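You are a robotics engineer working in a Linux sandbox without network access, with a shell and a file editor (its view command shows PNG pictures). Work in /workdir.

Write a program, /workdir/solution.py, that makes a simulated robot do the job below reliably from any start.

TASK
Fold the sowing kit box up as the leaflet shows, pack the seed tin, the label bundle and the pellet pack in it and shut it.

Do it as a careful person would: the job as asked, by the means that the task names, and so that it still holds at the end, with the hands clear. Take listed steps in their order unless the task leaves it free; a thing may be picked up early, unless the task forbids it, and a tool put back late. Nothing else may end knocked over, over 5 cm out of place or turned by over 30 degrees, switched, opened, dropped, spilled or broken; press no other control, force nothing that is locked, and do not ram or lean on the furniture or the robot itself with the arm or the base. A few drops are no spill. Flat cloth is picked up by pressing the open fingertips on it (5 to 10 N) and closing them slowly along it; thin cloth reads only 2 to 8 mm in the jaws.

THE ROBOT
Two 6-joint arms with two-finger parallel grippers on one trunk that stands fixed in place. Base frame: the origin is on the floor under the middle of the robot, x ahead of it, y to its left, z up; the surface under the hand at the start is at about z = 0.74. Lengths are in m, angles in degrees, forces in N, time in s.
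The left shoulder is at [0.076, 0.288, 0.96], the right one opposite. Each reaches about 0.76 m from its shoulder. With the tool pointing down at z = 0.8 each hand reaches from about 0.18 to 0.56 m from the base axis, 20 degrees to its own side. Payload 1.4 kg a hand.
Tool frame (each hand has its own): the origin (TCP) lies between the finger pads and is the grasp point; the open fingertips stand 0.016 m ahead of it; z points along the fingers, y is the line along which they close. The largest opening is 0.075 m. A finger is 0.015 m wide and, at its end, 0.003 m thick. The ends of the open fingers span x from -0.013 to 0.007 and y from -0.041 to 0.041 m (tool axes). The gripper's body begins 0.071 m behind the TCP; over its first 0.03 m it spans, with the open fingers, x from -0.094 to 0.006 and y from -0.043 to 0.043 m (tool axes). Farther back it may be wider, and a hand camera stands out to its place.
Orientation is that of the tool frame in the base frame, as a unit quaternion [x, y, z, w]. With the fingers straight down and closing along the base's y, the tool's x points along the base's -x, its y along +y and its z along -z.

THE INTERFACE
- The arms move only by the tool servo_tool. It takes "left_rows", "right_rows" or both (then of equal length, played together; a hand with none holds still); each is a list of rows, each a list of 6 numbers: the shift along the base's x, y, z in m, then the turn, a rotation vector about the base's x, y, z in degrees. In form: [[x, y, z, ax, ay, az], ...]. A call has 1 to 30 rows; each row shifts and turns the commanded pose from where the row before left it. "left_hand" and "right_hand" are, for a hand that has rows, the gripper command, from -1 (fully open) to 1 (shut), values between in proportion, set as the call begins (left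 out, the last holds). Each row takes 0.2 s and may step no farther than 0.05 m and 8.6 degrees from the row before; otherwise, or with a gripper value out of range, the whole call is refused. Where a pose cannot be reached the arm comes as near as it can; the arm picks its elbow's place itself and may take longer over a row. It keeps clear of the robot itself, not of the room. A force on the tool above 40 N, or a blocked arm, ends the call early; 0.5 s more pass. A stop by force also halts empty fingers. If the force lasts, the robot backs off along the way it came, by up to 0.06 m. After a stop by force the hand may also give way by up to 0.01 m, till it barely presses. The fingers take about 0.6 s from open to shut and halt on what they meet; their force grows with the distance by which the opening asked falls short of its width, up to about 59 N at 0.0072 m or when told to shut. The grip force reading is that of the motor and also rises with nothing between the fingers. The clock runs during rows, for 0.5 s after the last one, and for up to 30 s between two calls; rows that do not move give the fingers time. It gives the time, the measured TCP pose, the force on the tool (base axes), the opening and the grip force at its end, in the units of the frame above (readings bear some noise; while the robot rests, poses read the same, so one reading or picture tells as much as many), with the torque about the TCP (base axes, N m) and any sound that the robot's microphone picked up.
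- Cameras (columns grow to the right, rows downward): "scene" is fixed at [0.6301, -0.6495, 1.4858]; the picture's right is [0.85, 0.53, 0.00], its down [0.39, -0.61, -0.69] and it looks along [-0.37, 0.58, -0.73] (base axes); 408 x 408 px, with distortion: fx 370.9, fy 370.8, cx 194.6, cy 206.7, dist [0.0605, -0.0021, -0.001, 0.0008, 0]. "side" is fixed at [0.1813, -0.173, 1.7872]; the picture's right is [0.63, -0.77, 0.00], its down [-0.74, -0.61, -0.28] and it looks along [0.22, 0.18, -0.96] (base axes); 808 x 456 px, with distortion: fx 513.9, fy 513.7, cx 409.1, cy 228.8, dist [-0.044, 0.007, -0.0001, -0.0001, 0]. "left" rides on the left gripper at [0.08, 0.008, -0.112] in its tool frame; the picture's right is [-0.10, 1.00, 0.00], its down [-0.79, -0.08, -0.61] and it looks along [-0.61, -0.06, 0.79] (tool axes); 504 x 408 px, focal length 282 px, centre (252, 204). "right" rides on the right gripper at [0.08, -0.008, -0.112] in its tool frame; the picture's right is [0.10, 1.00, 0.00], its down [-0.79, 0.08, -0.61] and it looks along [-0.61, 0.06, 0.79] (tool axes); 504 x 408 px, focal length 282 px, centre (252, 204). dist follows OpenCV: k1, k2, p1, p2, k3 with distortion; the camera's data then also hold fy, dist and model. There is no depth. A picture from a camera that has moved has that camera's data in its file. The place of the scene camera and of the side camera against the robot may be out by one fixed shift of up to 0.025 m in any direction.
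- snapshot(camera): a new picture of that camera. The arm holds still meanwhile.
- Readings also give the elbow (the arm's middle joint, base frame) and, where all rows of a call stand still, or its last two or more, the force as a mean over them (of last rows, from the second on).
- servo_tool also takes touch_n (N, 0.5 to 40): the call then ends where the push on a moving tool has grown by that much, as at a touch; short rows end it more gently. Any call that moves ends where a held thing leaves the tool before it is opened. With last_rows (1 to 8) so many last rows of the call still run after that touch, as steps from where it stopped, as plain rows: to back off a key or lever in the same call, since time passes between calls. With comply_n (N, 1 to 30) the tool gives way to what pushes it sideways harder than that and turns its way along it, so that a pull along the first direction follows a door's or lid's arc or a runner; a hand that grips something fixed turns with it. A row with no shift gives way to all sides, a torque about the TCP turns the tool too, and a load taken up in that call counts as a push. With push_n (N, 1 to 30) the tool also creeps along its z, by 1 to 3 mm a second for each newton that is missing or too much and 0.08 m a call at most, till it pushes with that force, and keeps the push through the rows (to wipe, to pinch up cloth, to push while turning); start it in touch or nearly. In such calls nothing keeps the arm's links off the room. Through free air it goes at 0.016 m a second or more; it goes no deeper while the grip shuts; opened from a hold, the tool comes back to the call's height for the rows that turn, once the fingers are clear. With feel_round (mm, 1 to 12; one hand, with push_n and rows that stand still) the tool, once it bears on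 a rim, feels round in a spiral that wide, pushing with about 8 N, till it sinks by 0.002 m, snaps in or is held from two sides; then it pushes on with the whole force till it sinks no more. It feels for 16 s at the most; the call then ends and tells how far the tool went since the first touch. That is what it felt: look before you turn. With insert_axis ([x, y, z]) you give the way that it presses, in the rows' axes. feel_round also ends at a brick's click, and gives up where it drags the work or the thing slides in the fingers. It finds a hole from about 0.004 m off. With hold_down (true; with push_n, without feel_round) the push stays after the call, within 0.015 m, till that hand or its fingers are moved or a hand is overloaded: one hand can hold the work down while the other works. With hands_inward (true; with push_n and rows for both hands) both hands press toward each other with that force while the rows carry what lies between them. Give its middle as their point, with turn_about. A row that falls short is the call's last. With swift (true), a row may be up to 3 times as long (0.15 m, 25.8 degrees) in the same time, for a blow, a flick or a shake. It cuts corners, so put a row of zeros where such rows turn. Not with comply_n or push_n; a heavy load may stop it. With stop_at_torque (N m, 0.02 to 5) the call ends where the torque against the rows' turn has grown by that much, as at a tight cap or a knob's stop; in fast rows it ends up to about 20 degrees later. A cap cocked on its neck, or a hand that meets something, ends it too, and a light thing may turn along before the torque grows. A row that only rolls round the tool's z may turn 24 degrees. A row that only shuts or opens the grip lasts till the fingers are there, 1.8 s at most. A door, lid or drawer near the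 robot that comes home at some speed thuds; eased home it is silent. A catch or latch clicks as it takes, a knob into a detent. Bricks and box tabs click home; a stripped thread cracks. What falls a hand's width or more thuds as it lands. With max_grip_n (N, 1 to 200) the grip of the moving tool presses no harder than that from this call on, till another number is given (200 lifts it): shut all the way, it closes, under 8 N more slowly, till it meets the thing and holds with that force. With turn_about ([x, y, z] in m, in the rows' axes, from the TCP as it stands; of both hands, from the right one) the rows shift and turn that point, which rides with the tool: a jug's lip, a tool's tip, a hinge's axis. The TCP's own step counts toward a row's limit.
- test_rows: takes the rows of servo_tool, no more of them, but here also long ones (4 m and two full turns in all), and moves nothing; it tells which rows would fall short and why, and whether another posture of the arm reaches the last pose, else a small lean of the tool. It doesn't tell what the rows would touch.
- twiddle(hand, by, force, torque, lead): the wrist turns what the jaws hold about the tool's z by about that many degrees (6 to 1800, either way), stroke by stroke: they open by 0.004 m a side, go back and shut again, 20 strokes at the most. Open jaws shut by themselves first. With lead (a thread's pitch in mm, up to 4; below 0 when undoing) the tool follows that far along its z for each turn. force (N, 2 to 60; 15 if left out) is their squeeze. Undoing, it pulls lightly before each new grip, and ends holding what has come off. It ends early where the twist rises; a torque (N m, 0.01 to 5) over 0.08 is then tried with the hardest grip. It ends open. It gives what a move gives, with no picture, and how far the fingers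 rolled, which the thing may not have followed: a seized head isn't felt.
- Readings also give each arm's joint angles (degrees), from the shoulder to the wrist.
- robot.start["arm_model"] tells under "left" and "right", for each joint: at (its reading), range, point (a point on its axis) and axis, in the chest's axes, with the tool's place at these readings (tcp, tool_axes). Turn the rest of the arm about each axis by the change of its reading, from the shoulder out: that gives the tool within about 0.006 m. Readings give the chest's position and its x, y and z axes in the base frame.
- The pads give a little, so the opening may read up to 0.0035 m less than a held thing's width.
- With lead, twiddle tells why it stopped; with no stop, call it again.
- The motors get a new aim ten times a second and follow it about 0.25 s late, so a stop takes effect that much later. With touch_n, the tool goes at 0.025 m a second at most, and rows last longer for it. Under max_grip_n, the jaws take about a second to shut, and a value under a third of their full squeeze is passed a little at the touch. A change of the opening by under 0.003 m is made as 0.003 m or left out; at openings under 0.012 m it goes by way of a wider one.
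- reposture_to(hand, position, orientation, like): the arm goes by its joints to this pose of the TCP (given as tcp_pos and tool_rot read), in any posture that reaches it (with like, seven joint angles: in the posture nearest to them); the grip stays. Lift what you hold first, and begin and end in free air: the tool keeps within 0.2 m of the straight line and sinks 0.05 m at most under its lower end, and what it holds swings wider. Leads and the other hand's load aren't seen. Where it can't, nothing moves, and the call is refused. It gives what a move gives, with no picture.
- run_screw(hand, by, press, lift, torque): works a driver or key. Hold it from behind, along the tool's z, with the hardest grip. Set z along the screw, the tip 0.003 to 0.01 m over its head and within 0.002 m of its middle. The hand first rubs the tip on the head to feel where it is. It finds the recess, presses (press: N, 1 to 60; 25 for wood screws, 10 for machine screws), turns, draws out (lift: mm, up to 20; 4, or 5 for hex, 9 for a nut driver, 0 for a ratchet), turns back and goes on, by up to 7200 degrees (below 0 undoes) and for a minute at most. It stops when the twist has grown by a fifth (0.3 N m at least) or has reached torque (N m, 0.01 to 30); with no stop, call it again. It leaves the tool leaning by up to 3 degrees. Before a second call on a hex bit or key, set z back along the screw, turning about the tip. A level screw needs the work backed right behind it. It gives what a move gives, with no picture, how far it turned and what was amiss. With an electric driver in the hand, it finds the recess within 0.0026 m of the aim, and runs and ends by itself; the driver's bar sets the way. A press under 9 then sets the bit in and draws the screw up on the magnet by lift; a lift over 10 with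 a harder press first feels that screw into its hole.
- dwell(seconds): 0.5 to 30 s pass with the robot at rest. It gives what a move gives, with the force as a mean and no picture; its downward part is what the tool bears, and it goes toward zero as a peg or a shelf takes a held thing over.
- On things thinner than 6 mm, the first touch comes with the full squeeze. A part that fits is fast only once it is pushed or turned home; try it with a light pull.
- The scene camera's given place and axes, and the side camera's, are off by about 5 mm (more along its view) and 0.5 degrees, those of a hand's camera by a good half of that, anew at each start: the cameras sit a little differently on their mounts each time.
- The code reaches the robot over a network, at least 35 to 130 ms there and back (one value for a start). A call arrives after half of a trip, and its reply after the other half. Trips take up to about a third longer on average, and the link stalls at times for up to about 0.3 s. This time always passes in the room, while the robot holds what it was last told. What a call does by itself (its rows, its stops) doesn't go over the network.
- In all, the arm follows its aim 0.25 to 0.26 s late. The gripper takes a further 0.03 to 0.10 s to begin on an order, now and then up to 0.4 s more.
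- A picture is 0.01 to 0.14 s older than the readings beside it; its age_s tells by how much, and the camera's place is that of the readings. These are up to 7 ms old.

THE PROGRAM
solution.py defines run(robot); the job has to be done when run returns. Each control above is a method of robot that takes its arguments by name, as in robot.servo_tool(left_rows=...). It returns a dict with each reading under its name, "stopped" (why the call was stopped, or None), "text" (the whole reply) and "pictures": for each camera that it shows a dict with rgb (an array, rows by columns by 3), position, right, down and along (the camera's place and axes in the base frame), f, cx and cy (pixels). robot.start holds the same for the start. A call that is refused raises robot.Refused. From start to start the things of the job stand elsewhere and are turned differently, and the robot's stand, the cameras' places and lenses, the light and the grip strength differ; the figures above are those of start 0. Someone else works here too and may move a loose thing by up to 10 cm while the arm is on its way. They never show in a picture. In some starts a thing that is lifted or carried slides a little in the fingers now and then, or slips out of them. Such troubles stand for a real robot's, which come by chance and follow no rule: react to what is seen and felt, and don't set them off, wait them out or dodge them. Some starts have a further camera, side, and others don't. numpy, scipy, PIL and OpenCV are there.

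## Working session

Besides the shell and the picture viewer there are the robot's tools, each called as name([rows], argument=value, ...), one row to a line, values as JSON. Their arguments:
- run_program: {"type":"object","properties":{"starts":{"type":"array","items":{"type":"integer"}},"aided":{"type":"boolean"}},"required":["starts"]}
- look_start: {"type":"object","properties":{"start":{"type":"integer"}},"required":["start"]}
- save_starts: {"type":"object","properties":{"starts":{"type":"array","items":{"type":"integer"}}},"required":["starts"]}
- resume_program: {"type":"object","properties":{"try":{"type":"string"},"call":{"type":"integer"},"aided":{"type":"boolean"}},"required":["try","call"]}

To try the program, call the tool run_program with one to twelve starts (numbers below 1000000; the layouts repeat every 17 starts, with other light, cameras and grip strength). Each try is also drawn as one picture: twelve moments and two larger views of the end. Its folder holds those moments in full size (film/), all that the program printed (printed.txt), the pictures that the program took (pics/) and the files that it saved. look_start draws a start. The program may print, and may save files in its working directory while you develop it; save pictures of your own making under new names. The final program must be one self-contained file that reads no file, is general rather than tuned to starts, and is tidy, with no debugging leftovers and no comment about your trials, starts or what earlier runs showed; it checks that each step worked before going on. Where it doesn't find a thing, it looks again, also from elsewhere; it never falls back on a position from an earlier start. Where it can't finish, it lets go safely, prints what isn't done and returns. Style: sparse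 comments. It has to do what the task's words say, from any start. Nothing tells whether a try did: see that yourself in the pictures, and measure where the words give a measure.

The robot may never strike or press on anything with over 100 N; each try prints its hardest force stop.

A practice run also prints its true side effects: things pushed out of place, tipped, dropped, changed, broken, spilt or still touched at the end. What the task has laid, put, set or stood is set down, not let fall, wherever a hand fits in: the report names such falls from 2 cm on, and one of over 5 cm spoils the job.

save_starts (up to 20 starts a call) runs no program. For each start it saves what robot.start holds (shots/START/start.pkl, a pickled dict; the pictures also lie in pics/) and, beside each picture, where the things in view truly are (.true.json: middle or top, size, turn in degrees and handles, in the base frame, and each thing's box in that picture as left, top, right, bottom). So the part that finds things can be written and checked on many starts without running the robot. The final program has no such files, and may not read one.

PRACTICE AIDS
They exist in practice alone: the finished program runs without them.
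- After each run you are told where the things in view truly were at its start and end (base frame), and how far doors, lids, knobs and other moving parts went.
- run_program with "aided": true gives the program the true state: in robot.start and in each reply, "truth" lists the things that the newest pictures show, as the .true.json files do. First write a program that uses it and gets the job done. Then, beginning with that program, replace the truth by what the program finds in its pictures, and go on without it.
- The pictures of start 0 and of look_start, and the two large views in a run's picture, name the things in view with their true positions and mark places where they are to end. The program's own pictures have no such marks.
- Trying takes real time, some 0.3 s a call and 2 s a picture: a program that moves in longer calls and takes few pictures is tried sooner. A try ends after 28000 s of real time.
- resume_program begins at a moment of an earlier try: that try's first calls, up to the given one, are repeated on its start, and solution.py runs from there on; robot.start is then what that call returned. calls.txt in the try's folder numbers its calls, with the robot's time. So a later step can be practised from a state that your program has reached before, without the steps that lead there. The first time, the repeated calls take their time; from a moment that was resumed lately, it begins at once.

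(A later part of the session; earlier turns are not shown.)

```bash
cd /workdir && cat src/b_box.py src/c_arms.py
```

```text
CARD = 0.003
CREASE = 1.75
LEAFLET_LEAN = 20.0
LEAFLET_HEIGHT = 0.28


def mirrored(half):
    return half + [(-x, y) for x, y in half[::-1]]


def blank_panels():
    """Name -> (parent, middle of the crease, outward direction, outline) of the flat blank."""
    panels = {
        'base': (None, (0, 0), (0, 1), mirrored([(81.5, -76.6), (81.5, 76.5)])),
        'front wall': ('base', (0, -76.6), (0, -1), mirrored([(82.5, -124.7), (82.5, -76.6)])),
        'wall top': ('front wall', (0, -124.7), (0, -1), mirrored([(79.5, -131.5), (79.5, -124.7)])),
        'inner wall': ('wall top', (0, -131.5), (0, -1), mirrored([(76.5, -177.8), (79, -131.5)])),
        'back wall': ('base', (0, 76.5), (0, 1), mirrored([(81.5, 76.5), (81.5, 124.3)])),
        'lid': ('back wall', (0, 124.3), (0, 1), mirrored([(77, 124.3), (77, 267.6)])),
        'lid flap': ('lid', (0, 267.6), (0, 1), mirrored([(73, 267.6), (61, 310.1)])),
    }
    right = {
        'side': ('base', (81.5, 0), (1, 0), [(81.5, -73.3), (130.3, -73.3), (130.3, 73.3), (81.5, 73.3)]),
        'front ear': ('side', (106.8, -73.3), (0, -1),
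                      [(85, -133.2), (118, -133.2), (128.5, -115), (128.5, -73.3), (85, -73.3)]),
        'back ear': ('side', (106.8, 73.3), (0, 1), [(85, 73.3), (128.5, 73.3), (128.5, 110), (118, 130), (85, 130)]),
        'lid wing': ('lid', (77, 198), (1, 0), [(77, 132), (86, 134.5), (95, 141), (104, 151), (112, 163),
                                                (117.7, 176), (117.7, 247), (77, 262.5)]),
    }
    for word, s in (('left', -1), ('right', 1)):
        for name, (parent, crease, out, outline) in right.items():
            panels[f'{word} {name}'] = (f'{word} side' if parent == 'side' else parent, (s * crease[0], crease[1]),
                                        (s * out[0], out[1]), [(s * x, y) for x, y in outline[::s]])
    return {name: (parent, vec(*crease, CARD * 500) / 1000, vec(*out, 0), np.array(outline) / 1000)
            for name, (parent, crease, out, outline) in panels.items()}


PANELS = blank_panels()


class Box:
    """Where the box stands and how far each crease is folded."""

    def __init__(self, x, y, yaw, angles=None):
        self.x, self.y, self.yaw = x, y, yaw
        self.angles = dict.fromkeys(PANELS, 0.0) if angles is None else dict(angles)

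    def but(self, **angles):
        return Box(self.x, self.y, self.yaw, {**self.angles, **{k.replace('_', ' '): v for k, v in angles.items()}})

    def bent(self, angles):
        return Box(self.x, self.y, self.yaw, {**self.angles, **angles})

    @property
    def axes(self):
        return rot(EZ, self.yaw)

    def world(self, p):
        return np.asarray(p, float) @ self.axes.T + (self.x, self.y, TABLE)

    def local(self, p):
        return (np.asarray(p, float) - (self.x, self.y, TABLE)) @ self.axes

    def frames(self):
        """Name -> (R, t) that take points of the flat blank to where that panel has them."""
        frames = {}
        for name, (parent, crease, out, _) in PANELS.items():
            if parent is None:
                frames[name] = self.axes, vec(self.x, self.y, TABLE)
            else:
                R, t = frames[parent]
                fold = rot(np.cross(out, EZ), self.angles[name])
                frames[name] = R @ fold, t + R @ (crease - fold @ crease)
        return frames

    def gap(self, points, skip=()):
        """The least distance to the card from each set of points (..., n, 3)."""
        least = np.full(points.shape[:-2], np.inf)
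        for name, (R, t) in self.frames().items():
            if name not in skip:
                outline = PANELS[name][3]
                low, high = np.r_[outline.min(0), 0], np.r_[outline.max(0), CARD]
                p = (points - t) @ R
                d = np.maximum(np.maximum(low - p, p - high), 0)
                least = np.minimum(least, np.sqrt((d * d).sum(-1).min(-1)))
        return least

    def flat(self):
        """The panels that lie on the table."""
        return [n for n, (R, t) in self.frames().items() if R[2, 2] > 0.97 and (R @ PANELS[n][1] + t)[2] < TABLE + 0.01]

    def hinge(self, name):
        """A point on a crease and the axis about which it folds."""
        _, crease, out, _ = PANELS[name]
        R, t = self.frames()[name]
        return R @ crease + t, R @ np.cross(out, EZ)

    def spring(self, name, angle):
        """The moment that holds a crease at an angle, from where it rests now."""
        _, crease, out, outline = PANELS[name]
        edge = outline[np.abs((outline - crease[:2]) @ out[:2]) < 0.001]
        strain = min(angle - self.angles[name], 17.5 + 0.3 * max(angle, 25))
        return CREASE * np.ptp(edge, axis=0).max() * np.radians(strain + 6)


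def rest_after(angle):
    return float(np.clip(0.62 * (angle - 18), 0, 95))


def reach_of(name):
    _, crease, out, outline = PANELS[name]
    return ((outline - crease[:2]) @ out[:2]).max()


class Leaflet:
    """The leaflet's stand, as a board that leans back from the line between its two front feet."""

    def __init__(self, right, left):
        self.middle, self.half = (right + left) / 2, np.linalg.norm(left - right) / 2
        along = unit(left - right)
        self.axes = np.c_[np.cross(along, EZ), along, EZ]

    def gap(self, spheres):
        x, y, z = np.moveaxis((spheres[..., :3] - self.middle) @ self.axes, -1, 0)
        out = np.stack([z * sind(LEAFLET_LEAN) - x * cosd(LEAFLET_LEAN), np.abs(y) - self.half, z - LEAFLET_HEIGHT], -1)
        return (np.linalg.norm(np.maximum(out, 0), axis=-1) + np.minimum(out.max(-1), 0) - spheres[..., 3]).min(-1)


class Trouble(Exception):
    pass


class Arms:
    """Both arms, moved along paths of true joint angles."""

    def __init__(self, robot):
        self.robot = robot
        self.reading = robot.start
        self.offset = {h: np.zeros(6) for h in HANDS}
        self.aim = {h: self.read(h) for h in HANDS}

    def read(self, hand):
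        return vec(*self.reading[hand + '_tcp_pos']), Rot.from_quat(self.reading[hand + '_tool_rot']).as_matrix()

    def width(self, hand):
        return self.reading[hand + '_width']

    def joints(self, hand):
        return ik(hand, *self.read(hand))[0] + self.offset[hand]

    def aimed(self, hand):
        return ik(hand, *self.aim[hand])[0] + self.offset[hand]

    def pose(self, hand):
        return fk(hand, self.joints(hand))

    def point(self, hand, point):
        p, R = self.pose(hand)
        return p + R @ point

    def spheres(self, hand):
        return arm_spheres(hand, self.joints(hand), self.width(hand))

    def force(self, hand, point):
        """The force that the hand puts on what it touches, from how far the joints give."""
        q = self.joints(hand)
        weight = 1 / vec(0.5, 0.5, 0.5, 0.07, 0.07, 0.07)
        torque = STIFFNESS * np.radians(self.aimed(hand) - q)
        return np.linalg.lstsq(jacobian(hand, q, point).T * weight[:, None], weight * torque, rcond=None)[0]

    def run(self, paths, widths=None, step=0.03, turn=6.0, **options):
        """Plays the paths together. Returns False where the call ended early or fell short."""
        count = max(len(path) for path in paths.values())
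        at = dict(self.aim)
        rows = {h: [] for h in paths}
        for i in range(count):
            moves = {}
            for h, path in paths.items():
                p, R = fk(h, path[min(i, len(path) - 1)] - self.offset[h])
                moves[h] = np.r_[p - at[h][0], rotvec(R @ at[h][1].T)]
                at[h] = p, R
            size = max(max(np.linalg.norm(m[:3]) / step, np.linalg.norm(m[3:]) / turn) for m in moves.values())
            n = max(int(np.ceil(size - 1e-6)), 1)
            for h, m in moves.items():
                rows[h] += [(m / n).tolist()] * n
        for h, w in (widths or {}).items():
            options[h + '_hand'] = float(np.clip(1 - 2 * w / WIDE, -1, 1))
        for first in range(0, len(rows[h]), 30):
            self.reading = self.robot.servo_tool(**{h + '_rows': r[first:first + 30] for h, r in rows.items()}, **options)
            short = [h for h in paths if self.reading['stopped'] or any(k.startswith(h + ' hand out') for k in self.reading)]
            if short:
                for h in paths:
                    self.aim[h] = self.read(h)
                return False
        self.aim = at
        return True

    def move(self, hand, path, width=None, **options):
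        return self.run({hand: np.atleast_2d(path)}, None if width is None else {hand: width}, **options)

    def jaws(self, hand, width, force=200, wait=4):
        """Opens or shuts the jaws where the hand is and waits till they rest."""
        self.move(hand, [self.aimed(hand)] * wait, width, max_grip_n=force)
        for _ in range(5):
            before = self.width(hand)
            self.move(hand, [self.aimed(hand)])
            if abs(self.width(hand) - before) < 0.0007:
                break
        return self.width(hand)

    def settle(self, hand, where, R, point, tolerance=0.0012):
        """Brings a point of the tool to a place in free air and returns the aim's lead."""
        lead = np.zeros(3)
        for _ in range(5):
            self.move(hand, solve(hand, where + lead, R, point), step=0.015)
            error = where - self.point(hand, point)
            if np.linalg.norm(error * (1, 1, 0.4)) < tolerance:
                break
            lead += 0.6 * error
        return lead


def solve(hand, where, R, point, force=None):
    """Joint angles that put a point of the tool somewhere, and press there with a force."""
    q = ik(hand, where - R @ point, R)[0]
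    if force is not None:
        force = np.broadcast_to(force, q.shape[:-1] + (3,))
        flat = q.reshape(-1, 6)
        torque = [jacobian(hand, a, point).T @ f for a, f in zip(flat, force.reshape(-1, 3))]
        q = q + np.degrees(np.array(torque) / STIFFNESS).reshape(q.shape)
    return q


def most_press(hand, q, point):
    """The hardest push down that keeps the aim near enough to the tool for the arm not to count as blocked."""
    J = jacobian(hand, q, point)
    return 0.085 / np.linalg.norm(J @ (J[2] / STIFFNESS))


def pressing(hand, where, R, point, press, push=0):
    press = min(press, most_press(hand, solve(hand, where, R, point), point))
    return solve(hand, where, R, point, push - press * EZ)
```

```bash
cd /workdir && cat src/a_kin.py src/e_job.py dev/shim.py dev/dry.py
```

```text
import itertools

import cv2
import numpy as np
from scipy.ndimage import gaussian_filter, map_coordinates
from scipy.optimize import least_squares
from scipy.spatial.transform import Rotation as Rot

HANDS = ('left', 'right')
SIDE = {'left': 1, 'right': -1}
OTHER = {'left': 'right', 'right': 'left'}
EX, EY, EZ = np.eye(3)
DOWN = np.diag([-1.0, 1.0, -1.0])
TABLE = 0.74
TIP = 0.016
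WIDE = 0.075
WRIST = np.array([0.044, 0.0, 0.1663])
LIMITS = np.array([[-148, 148], [-88, 118], [2, 175], [-88, 88], [-88, 88], [-118, 118]])
STIFFNESS = np.array([80.0, 80.0, 80.0, 10.0, 10.0, 10.0])


def vec(*v):
    return np.array(v, float)


def unit(v):
    v = np.asarray(v, float)
    return v / np.linalg.norm(v, axis=-1, keepdims=True)


def sind(a):
    return np.sin(np.radians(a))


def cosd(a):
    return np.cos(np.radians(a))


def wrap(a, period=360):
    return (a + period / 2) % period - period / 2


def rot(axis, deg):
    x, y, z = axis
    k = np.array([[0, -z, y], [z, 0, -x], [-y, x, 0]], float)
    a = np.asarray(deg, float)[..., None, None]
    return np.eye(3) + sind(a) * k + (1 - cosd(a)) * (k @ k)


def rotvec(R):
    return Rot.from_matrix(R).as_rotvec(degrees=True)


def apply(R, v):
    return (R @ np.asarray(v, float)[..., None])[..., 0]


def shoulder(hand):
    return vec(0.06, 0.3 * SIDE[hand], 0.96)


def chain(hand, q):
    """Tool position and axes, joint points and joint axes for joint angles q (..., 6)."""
    q = np.asarray(q, float)
    p = np.broadcast_to(shoulder(hand), q.shape[:-1] + (3,))
    R = np.eye(3)
    points, axes = [], []
    links = ((EZ, 0, (0.02, 0, 0)), (EY, 0, (0, 0, 0.264)), (EY, -90, (0.245, 0, 0.06)),
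             (EY, -90, (0, 0, -0.074)), (EX, 0, (0, 0, 0)), (EZ, 0, DOWN @ WRIST))
    for i, (axis, zero, link) in enumerate(links):
        R = R @ rot(axis, q[..., i] + zero)
        points.append(p)
        axes.append(R @ axis)
        p = p + R @ np.array(link, float)
    return p, R @ DOWN, np.stack(points, -2), np.stack(axes, -2)


def fk(hand, q):
    return chain(hand, q)[:2]


def ik(hand, p, R):
    """Joint angles for a tool pose, and how far (degrees) they stay from their limits."""
    w = p - R @ WRIST - shoulder(hand)
    turn = np.degrees(np.arctan2(w[..., 1], w[..., 0]))
    M = rot(EZ, -turn) @ R @ DOWN
    pitch = np.degrees(np.arctan2(M[..., 0, 2], M[..., 2, 2]))
    lean = np.degrees(np.arcsin(np.clip(-M[..., 1, 2], -1, 1)))
    roll = np.degrees(np.arctan2(M[..., 1, 0], M[..., 1, 1]))
    r = np.hypot(w[..., 0], w[..., 1]) - 0.02 + 0.074 * sind(pitch)
    z = w[..., 2] + 0.074 * cosd(pitch)
    upper, fore, d = 0.264, np.hypot(0.245, 0.06), np.hypot(r, z)
    bend = np.arccos(np.clip((d * d - upper ** 2 - fore ** 2) / (2 * upper * fore), -1, 1))
    lift = np.degrees(np.arctan2(r, z) - np.arctan2(fore * np.sin(bend), upper + fore * np.cos(bend)))
    elbow = np.degrees(bend + np.arctan2(0.06, 0.245))
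    q = np.stack([turn, lift, elbow, pitch + 180 - lift - elbow, lean, roll], -1)
    return q, np.minimum(joint_room(q), (upper + fore - d) * 500)


def joint_room(q):
    return np.minimum(q - LIMITS[:, 0], LIMITS[:, 1] - q).min(-1)


def jacobian(hand, q, point):
    p, R, points, axes = chain(hand, q)
    return np.cross(axes, p + R @ point - points).T


def hand_spheres(hand, width):
    rows = [(-0.044, 0, -0.10, 0.032), (-0.044, 0, -0.135, 0.032), (-0.044, 0, -0.166, 0.035),
            (-0.078, 0, -0.092, 0.022), (0.085, 0.008 * SIDE[hand], -0.118, 0.026), (0.03, 0, -0.125, 0.012)]
    for s in (-1, 1):
        y = s * width / 2
        rows += [(0.001, y + s * 0.002, 0.010, 0.007), (-0.005, y + s * 0.005, -0.008, 0.013),
                 (-0.008, y + s * 0.012, -0.038, 0.018), (-0.035, y + s * 0.012, -0.042, 0.02),
                 (-0.015, s * 0.03, -0.072, 0.022), (-0.06, s * 0.03, -0.072, 0.022)]
    return np.array(rows)


def arm_spheres(hand, q, width):
    """Spheres (..., n, 4) that wrap the hand and the forearm."""
    p, R, joints, axes = chain(hand, q)
    s = hand_spheres(hand, width)
    t = vec(0, 0.2, 0.4, 0.6, 0.8, 1)[:, None]
    centres = np.concatenate([p[..., None, :] + s[:, :3] @ np.swapaxes(R, -1, -2),
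                              joints[..., 4:5, :] + 0.068 * axes[..., 4:5, :],
                              joints[..., 3:4, :] * (1 - t) + joints[..., 2:3, :] * t], -2)
    radii = np.r_[s[:, 3], 0.043, 0.05, [0.04] * 5]
    return np.concatenate([centres, np.broadcast_to(radii[:, None], centres.shape[:-1] + (1,))], -1)


def sphere_gap(a, b):
    d = np.linalg.norm(a[..., :, None, :3] - b[..., None, :, :3], axis=-1)
    return (d - a[..., :, None, 3] - b[..., None, :, 3]).min((-1, -2))


def trunk_gap(spheres):
    s = spheres[..., :-3, :]
    front = np.where(s[..., 2] - s[..., 3] < 0.87, 0.16, 0.125)
    return (s[..., 0] - s[..., 3] - front).min(-1)


def finger_points(width, levels=25):
    """Points on the fingers' edges (tool frame); the first lies midway between their tips."""
    rows = [(0.0015, 0, TIP)]
    for z in np.linspace(TIP, -0.058, levels):
        back = max(-0.004 - 0.9 * (TIP - z), -0.056)
        thick = np.interp(z, (-0.058, -0.04, -0.02, 0, TIP), (0.03, 0.024, 0.015, 0.008, 0.003))
        for x in np.linspace(back, 0.007, 2 + int(-back / 0.012)):
            rows += [(x, s * (width / 2 + t), z) for s in (-1, 1) for t in (0, thick)]
    return np.array(rows)


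def hand_points(hand, width):
    """Points on the surface of the fingers, the rail, the motor and the camera (tool frame)."""
    rows = list(finger_points(width, 11)[1:])
    rows += itertools.product(np.linspace(-0.08, 0.008, 6), np.linspace(-0.048, 0.048, 7), (-0.062, -0.088))
    rows += itertools.product((-0.094,), (-0.018, 0, 0.018), (-0.075, -0.093, -0.112))
    eye = vec(0.088, 0.008 * SIDE[hand], -0.122)
    rows += [eye + rot(EY, -38) @ d for d in itertools.product((-0.021, 0, 0.021), (-0.021, 0.021), (-0.012, 0.012))]
    rows += [(x, 0, -0.125) for x in (0.01, 0.03, 0.05)]
    return np.array(rows)


PARK = {'left': vec(15, 0, 100, 60, 0, 0), 'right': vec(-15, 0, 100, 60, 0, 0)}
FRONT = ['front wall', 'wall top', 'inner wall']
NOSE = vec(0.0015, 0, TIP)
CORNERS = np.array([NOSE + (x, y, 0) for x in (-0.0055, 0.0055) for y in (-0.003, 0.003)])


def astride(out, roll, lean, flip):
    """Tool axes with the jaws across a crease: rolled about it and leant along it."""
    along = np.cross(out, EZ)
    z = -EZ * cosd(lean) + along * sind(lean)
    return rot(along, roll) @ np.c_[np.cross(flip * out, z), flip * out, z]


def grid(*values):
    return np.array(list(itertools.product(*values)), float).T


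def leaning(azimuth, tilt, spin):
    """Tool axes with the fingers down and the hand leant toward an azimuth."""
    return rot(EZ, azimuth) @ rot(EY, tilt) @ rot(EZ, spin - azimuth) @ DOWN


def low_corner(R):
    return 0.0015 + np.clip(-R[2, 0] * 0.05, -0.0055, 0.0055)


def worth(room):
    """The first millimetres of room count most, and with none it cannot be done."""
    return np.where(room > 0, 20 * np.tanh(np.maximum(room, 0) / 9), -np.inf)


class Job:
    def __init__(self, robot):
        self.arms = Arms(robot)
        self.box = None
        self.holder = None
        self.leaflet = None

    def rooms(self, hand, q, width, box=None, skip=(), tip=0.012):
        """How much room each posture leaves to the trunk, the table and the card, in steps of 2 mm."""
        p, R = fk(hand, q)
        spheres = arm_spheres(hand, q, width)
        gap = np.minimum(trunk_gap(spheres), (spheres[..., 18:, 2] - spheres[..., 18:, 3]).min(-1) - TABLE)
        shape = hand_points(hand, width)
        shape = shape[shape[:, 2] < TIP - tip]
        points = p[..., None, :] + shape @ np.swapaxes(R, -1, -2)
        gap = np.minimum(gap, ((points[..., 2] - TABLE) / np.clip((TIP - shape[:, 2]) / 0.1, 0.12, 1)).min(-1))
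        gap = np.minimum(gap, self.leaflet.gap(spheres))
        if box is not None:
            gap = np.minimum(gap, 3 * (box.gap(points, skip) - 0.002))
        return gap * 500

    def room(self, hand, q, width, box=None, skip=(), other=None, tip=0.012):
        other = self.arms.spheres(OTHER[hand]) if other is None else other
        if np.ndim(width):
            return min(self.room(hand, a, w, box, skip, other, tip) for a, w in zip(q, width))
        return min(self.rooms(hand, q, width, box, skip, tip).min(), 500 * sphere_gap(arm_spheres(hand, q, width), other).min())

    def choose(self, options, what):
        """The option with most room. Each is (cost, hand, joints, margin, keywords for room, result)."""
        best, result = -np.inf, None
        for cost, hand, q, margin, keywords, value in sorted(options, key=lambda o: o[0] - min(o[3], 20)):
            if min(margin, 20) - cost <= best or margin < 2:
                continue
            room = min(margin, 20, self.room(hand, q, **keywords))
            if room > 0 and room - cost > best:
                best, result = room - cost, value
        if result is None:
            raise Trouble(f'no way to reach {what}')
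        return result

    def travel(self, hand, goal, width=None):
        """Through free air to the joint angles of the goal."""
        arms = self.arms
        start = arms.aimed(hand)
        opening = max(arms.width(hand), width or 0)

        def lifted(q, height):
            p, R = fk(hand, q)
            up, margin = ik(hand, p + vec(0, 0, height), R)
            return up if margin > 1 else np.clip(q + vec(0, -150, 0, 0, 0, 0) * height, *LIMITS.T)

        best = None
        for height, via in itertools.product((0, 0.04, 0.08, 0.14), ([], [PARK[hand]])):
            knots = [start, lifted(start, height), *via, lifted(goal, height), goal]
            path = np.vstack([np.linspace(a, b, int(np.abs(b - a).max() / 5) + 2)[1:] for a, b in zip(knots, knots[1:])])
            score = min(self.room(hand, path, opening, self.box, tip=-0.1), 12) - 0.03 * len(path)
            if best is None or score > best[0]:
                best = score, path
        if not arms.move(hand, best[1], width, step=0.045, turn=8, max_grip_n=200):
            raise Trouble('an arm was stopped on its way')

    def park(self, hand):
        if np.abs(self.arms.aimed(hand) - PARK[hand]).max() > 3:
            self.travel(hand, PARK[hand])


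import pickle
from PIL import Image
np.set_printoptions(precision=4, suppress=True, linewidth=170)
OFF0 = {'left': np.array([-0.6, -0.09, 0.01, -0.27, 2.12, -2.8]), 'right': np.array([0.29, 0.12, 0.14, 0.64, -1.96, -2.59])}
_f = None
MOCK = globals().get('MOCK', False)
STATE = pickle.loads(STATE_BYTES) if STATE_BYTES else None
def say(*a):
    global _f
    if _f is None: _f = open('out.txt', 'w')
    print(*a, file=_f, flush=True)
def fmt(v, n=1): return '[' + ' '.join(f'{x:.{n}f}' for x in v) + ']'
SHORT = {n: ''.join(w[0] for w in n.split()).upper() for n in PANELS}
class Spy:
    def __init__(s, robot):
        s.robot = robot; s.start = robot.start; s.Refused = robot.Refused; s.n = 0; s.truth = {}; s.job = None; s.log = []; s.last = robot.start; s.verbose = True; s.note(robot.start); s.prev = ''
        s.aim = {h: (np.array(s.start[h + '_tcp_pos']), Rot.from_quat(s.start[h + '_tool_rot']).as_matrix()) for h in HANDS}; s.states = {}
        if STATE: s.n = STATE['n']; s.aim = dict(STATE['aim']); s.truth = {**STATE['truth'], **s.truth}
    def keep(s):
        if MOCK: return
        j = s.job
        s.states[s.n] = dict(n=s.n, aim=dict(s.aim), truth=dict(s.truth), holder=j and j.holder, held_at=getattr(j, 'held_at', None), reading={k: v for k, v in s.last.items() if k not in ('pictures', 'text', 'truth')}, offset=j and j.arms.offset)
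        pickle.dump(s.states, open('states.pkl', 'wb'))
    def note(s, r):
        t = r.get('truth')
        if t: s.fresh = {x['name'].replace('sowing kit box ', ''): x for x in t}; s.truth.update(s.fresh)
    def box(s):
        b = s.truth['sowing kit box']; c = b['centre']
        A = [(PANELS[k][1][:2], np.array(s.fresh[k]['pivot'][:2]) - c[:2]) for k in ('left side', 'right side', 'back wall', 'front wall') if k in s.fresh]
        y2 = np.degrees(np.arctan2(sum(a[0] * b[1] - a[1] * b[0] for a, b in A), sum(a @ b for a, b in A))) if A else b['yaw']
        return Box(c[0], c[1], b['yaw'] + 0.5 * np.clip(wrap(y2 - b['yaw']), -1, 1), {n: s.truth[n]['now'] if n in s.truth and n != 'base' else 0.0 for n in PANELS})
    def state(s):
        if 'sowing kit box' not in s.truth: return ''
        b = s.box(); t = s.truth['sowing kit box']['tilt']
        return f'box {b.x*1e3:.0f} {b.y*1e3:.0f} {b.yaw:.1f}' + (f' tilt{t}' if t else ''), {SHORT[n]: round(a) for n, a in b.angles.items()}
    def servo_tool(s, **k):
        r = s.robot.servo_tool(**k); s.n += 1; s.note(r); s.last = r
        for h in HANDS:
            if h + '_rows' in k:
                p, R = s.aim[h]
                for row in k[h + '_rows']: p = p + row[:3]; R = Rot.from_rotvec(row[3:], degrees=True).as_matrix() @ R
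                s.aim[h] = (np.array(r[h + '_tcp_pos']), Rot.from_quat(r[h + '_tool_rot']).as_matrix()) if r['stopped'] else (p, R)
        s.keep()
        odd = [f'{k}: {str(v)[:90]}' for k, v in r.items() if k not in s.start and 'joints allow' not in k and 'mean force' not in k and 'so far' not in k]
        if s.verbose or odd:
            o = f'#{s.n}'; st = s.state()
            for h in HANDS:
                if h + '_rows' in k and s.job:
                    a = s.job.arms; a.reading = r; b = s.box() if st else s.job.box
                    o += f" {h[0].upper()}{fmt(b.local(a.point(h, NOSE)) * 1e3, 0) if b else ''} w{r[h + '_width'] * 1e3:.0f} f{fmt(-np.array(r[h + '_force']) @ (b.axes if b else np.eye(3)), 0)}"
            if st:
                if s.prev:
                    o += ' ' + ' '.join(f'{n}={a}' for n, a in st[1].items() if a != s.prev[1][n]) + (' ' + st[0] if st[0] != s.prev[0] else '')
                s.prev = st
            if any('would meet' in x for x in odd):
                a = s.job.arms; P = {}
                for h in HANDS:
                    p, R = a.aim[h]
                    for row in k.get(h + '_rows', []): p = p + row[:3]; R = Rot.from_rotvec(row[3:], degrees=True).as_matrix() @ R
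                    P[h] = arm_spheres(h, ik(h, p, R)[0], a.width(h))
                odd.append(f'GAP {sphere_gap(*P.values()):.3f} trunk {min(trunk_gap(x) for x in P.values()):.3f}')
            say(o, *odd)
        return r
    def snapshot(s, camera):
        r = s.robot.snapshot(camera=camera); s.n += 1; s.note(r); s.keep(); return r
    def photo(s, camera, name):
        r = s.snapshot(camera); Image.fromarray(r['pictures'][camera]['rgb']).save(name + '.png')
        s.log.append((camera, name, {k: v for k, v in {**s.last, **r}.items() if k != 'text'})); pickle.dump(s.log, open('log.pkl', 'wb'))
    def __getattr__(s, k): return getattr(s.robot, k)
    def summary(s):
        st = s.state(); say('==', st[0], ' '.join(f'{n}={a}' for n, a in st[1].items() if a))
def aided_job(robot, **known):
    spy = Spy(robot)
    for n in PANELS:
        k = SHORT[n]
        if k in known and n not in spy.truth: spy.truth[n] = {'now': known[k]}
    spy = spy; job = Job(spy); spy.job = job; job.arms.offset = {h: OFF0[h].copy() for h in HANDS}
    def see():
        if MOCK and job.box: return
        spy.snapshot('side'); job.box = spy.box(); spy.summary()
    job.leaflet = Leaflet(vec(0.616, -0.056, TABLE), vec(0.530, 0.362, TABLE))
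    def look(names=()):
        if MOCK:
            for n in names: job.box.angles[n] = job.box.angles[n] * 3 + 5 if job.box.angles[n] < 25 else 90
            return
        spy.snapshot('side'); b = spy.box(); job.box.angles.update({n: b.angles[n] for n in names}); spy.summary()
    job.look = look
    if STATE: job.arms.aim = dict(STATE['aim']); job.holder = STATE['holder']; job.held_at = STATE['held_at']
    job.see = see; see()
    return spy, job
import sys,pickle,json,glob,os
import numpy as np
from scipy.spatial.transform import Rotation as Rot
src=open('/workdir/solution.py').read()
s=int(sys.argv[1]) if len(sys.argv)>1 else 0
seen=set()
class Mock:
    class Refused(Exception): pass
    def __init__(m):
        m.start=pickle.load(open(f'/workdir/shots/{s}/start.pkl','rb'));th={}
        for f in glob.glob(f'/workdir/shots/{s}/pics/*.true.json'):
            for t in json.load(open(f))['things']: th[t['name']]=t
        if G['STATE']: m.start.update(G['STATE']['reading']);th={('sowing kit box '+k if k in G['PANELS'] else k):v for k,v in G['STATE']['truth'].items()}
        m.start['truth']=list(th.values());m.r={k:v for k,v in m.start.items()};m.n=0
        m.aim={h:(np.array(m.r[h+'_tcp_pos']),Rot.from_quat(m.r[h+'_tool_rot']).as_matrix()) for h in('left','right')}
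        if G['STATE']: m.aim=dict(G['STATE']['aim'])
    def servo_tool(m,**k):
        m.n+=1;r=dict(m.r)
        for h in('left','right'):
            if h+'_rows' not in k: continue
            if h+'_hand' in k: r[h+'_width']=max((1-k[h+'_hand'])/2*0.075,0.0) if k[h+'_hand']<1 or k.get('max_grip_n',200)==200 else 0.003
            p,R=m.aim[h]
            for row in k[h+'_rows']:
                assert np.linalg.norm(row[:3])<=0.05 and np.linalg.norm(row[3:])<=8.6
                p=p+row[:3];R=Rot.from_rotvec(row[3:],degrees=True).as_matrix()@R
                q,mg=G['ik'](h,p,R)
                if mg<0 and (m.n,h) not in seen: seen.add((m.n,h));print('row out of reach, call',m.n,h,np.round(q),round(mg,1))
            m.aim[h]=p,R;off=G['OFF0'][h] if 'OFF0' in G else 0;qa=q+off;qt=qa.copy()
            tips=np.array([[0.0015,sg*(r[h+'_width']/2+0.001),0.016] for sg in(1,-1)]);F=np.zeros(2)
            for it in range(200):
                pp,RR=G['fk'](h,qt);z=(pp+tips@RR.T)[:,2]
                if it==0 and z.min()>0.743: break
                F=np.maximum(F+(0.743-z)*60,0)
                qt=0.5*qt+0.5*(qa+np.degrees(sum(G['jacobian'](h,qt,t)[2]*f for t,f in zip(tips,F))/G['STIFFNESS']))
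            pp,RR=G['fk'](h,qt-off);r[h+'_tcp_pos']=list(pp);r[h+'_tool_rot']=list(Rot.from_matrix(RR).as_quat());r[h+'_force']=[0,0,F.sum()]
            r[h+'_grip_force']=10
        m.r=r;return r
    def snapshot(m,camera): m.n+=1;return {'stopped':None,'pictures':{camera:m.start['pictures'][camera]},'truth':m.start['truth']}
    def dwell(m,seconds): m.n+=1;return m.r
os.makedirs('/tmp/dry',exist_ok=True);os.chdir('/tmp/dry')
G={'__name__':'sol','MOCK':True};exec(compile(src,'solution.py','exec'),G);m=Mock();G['run'](m);print('dry ok, calls',m.n)
```

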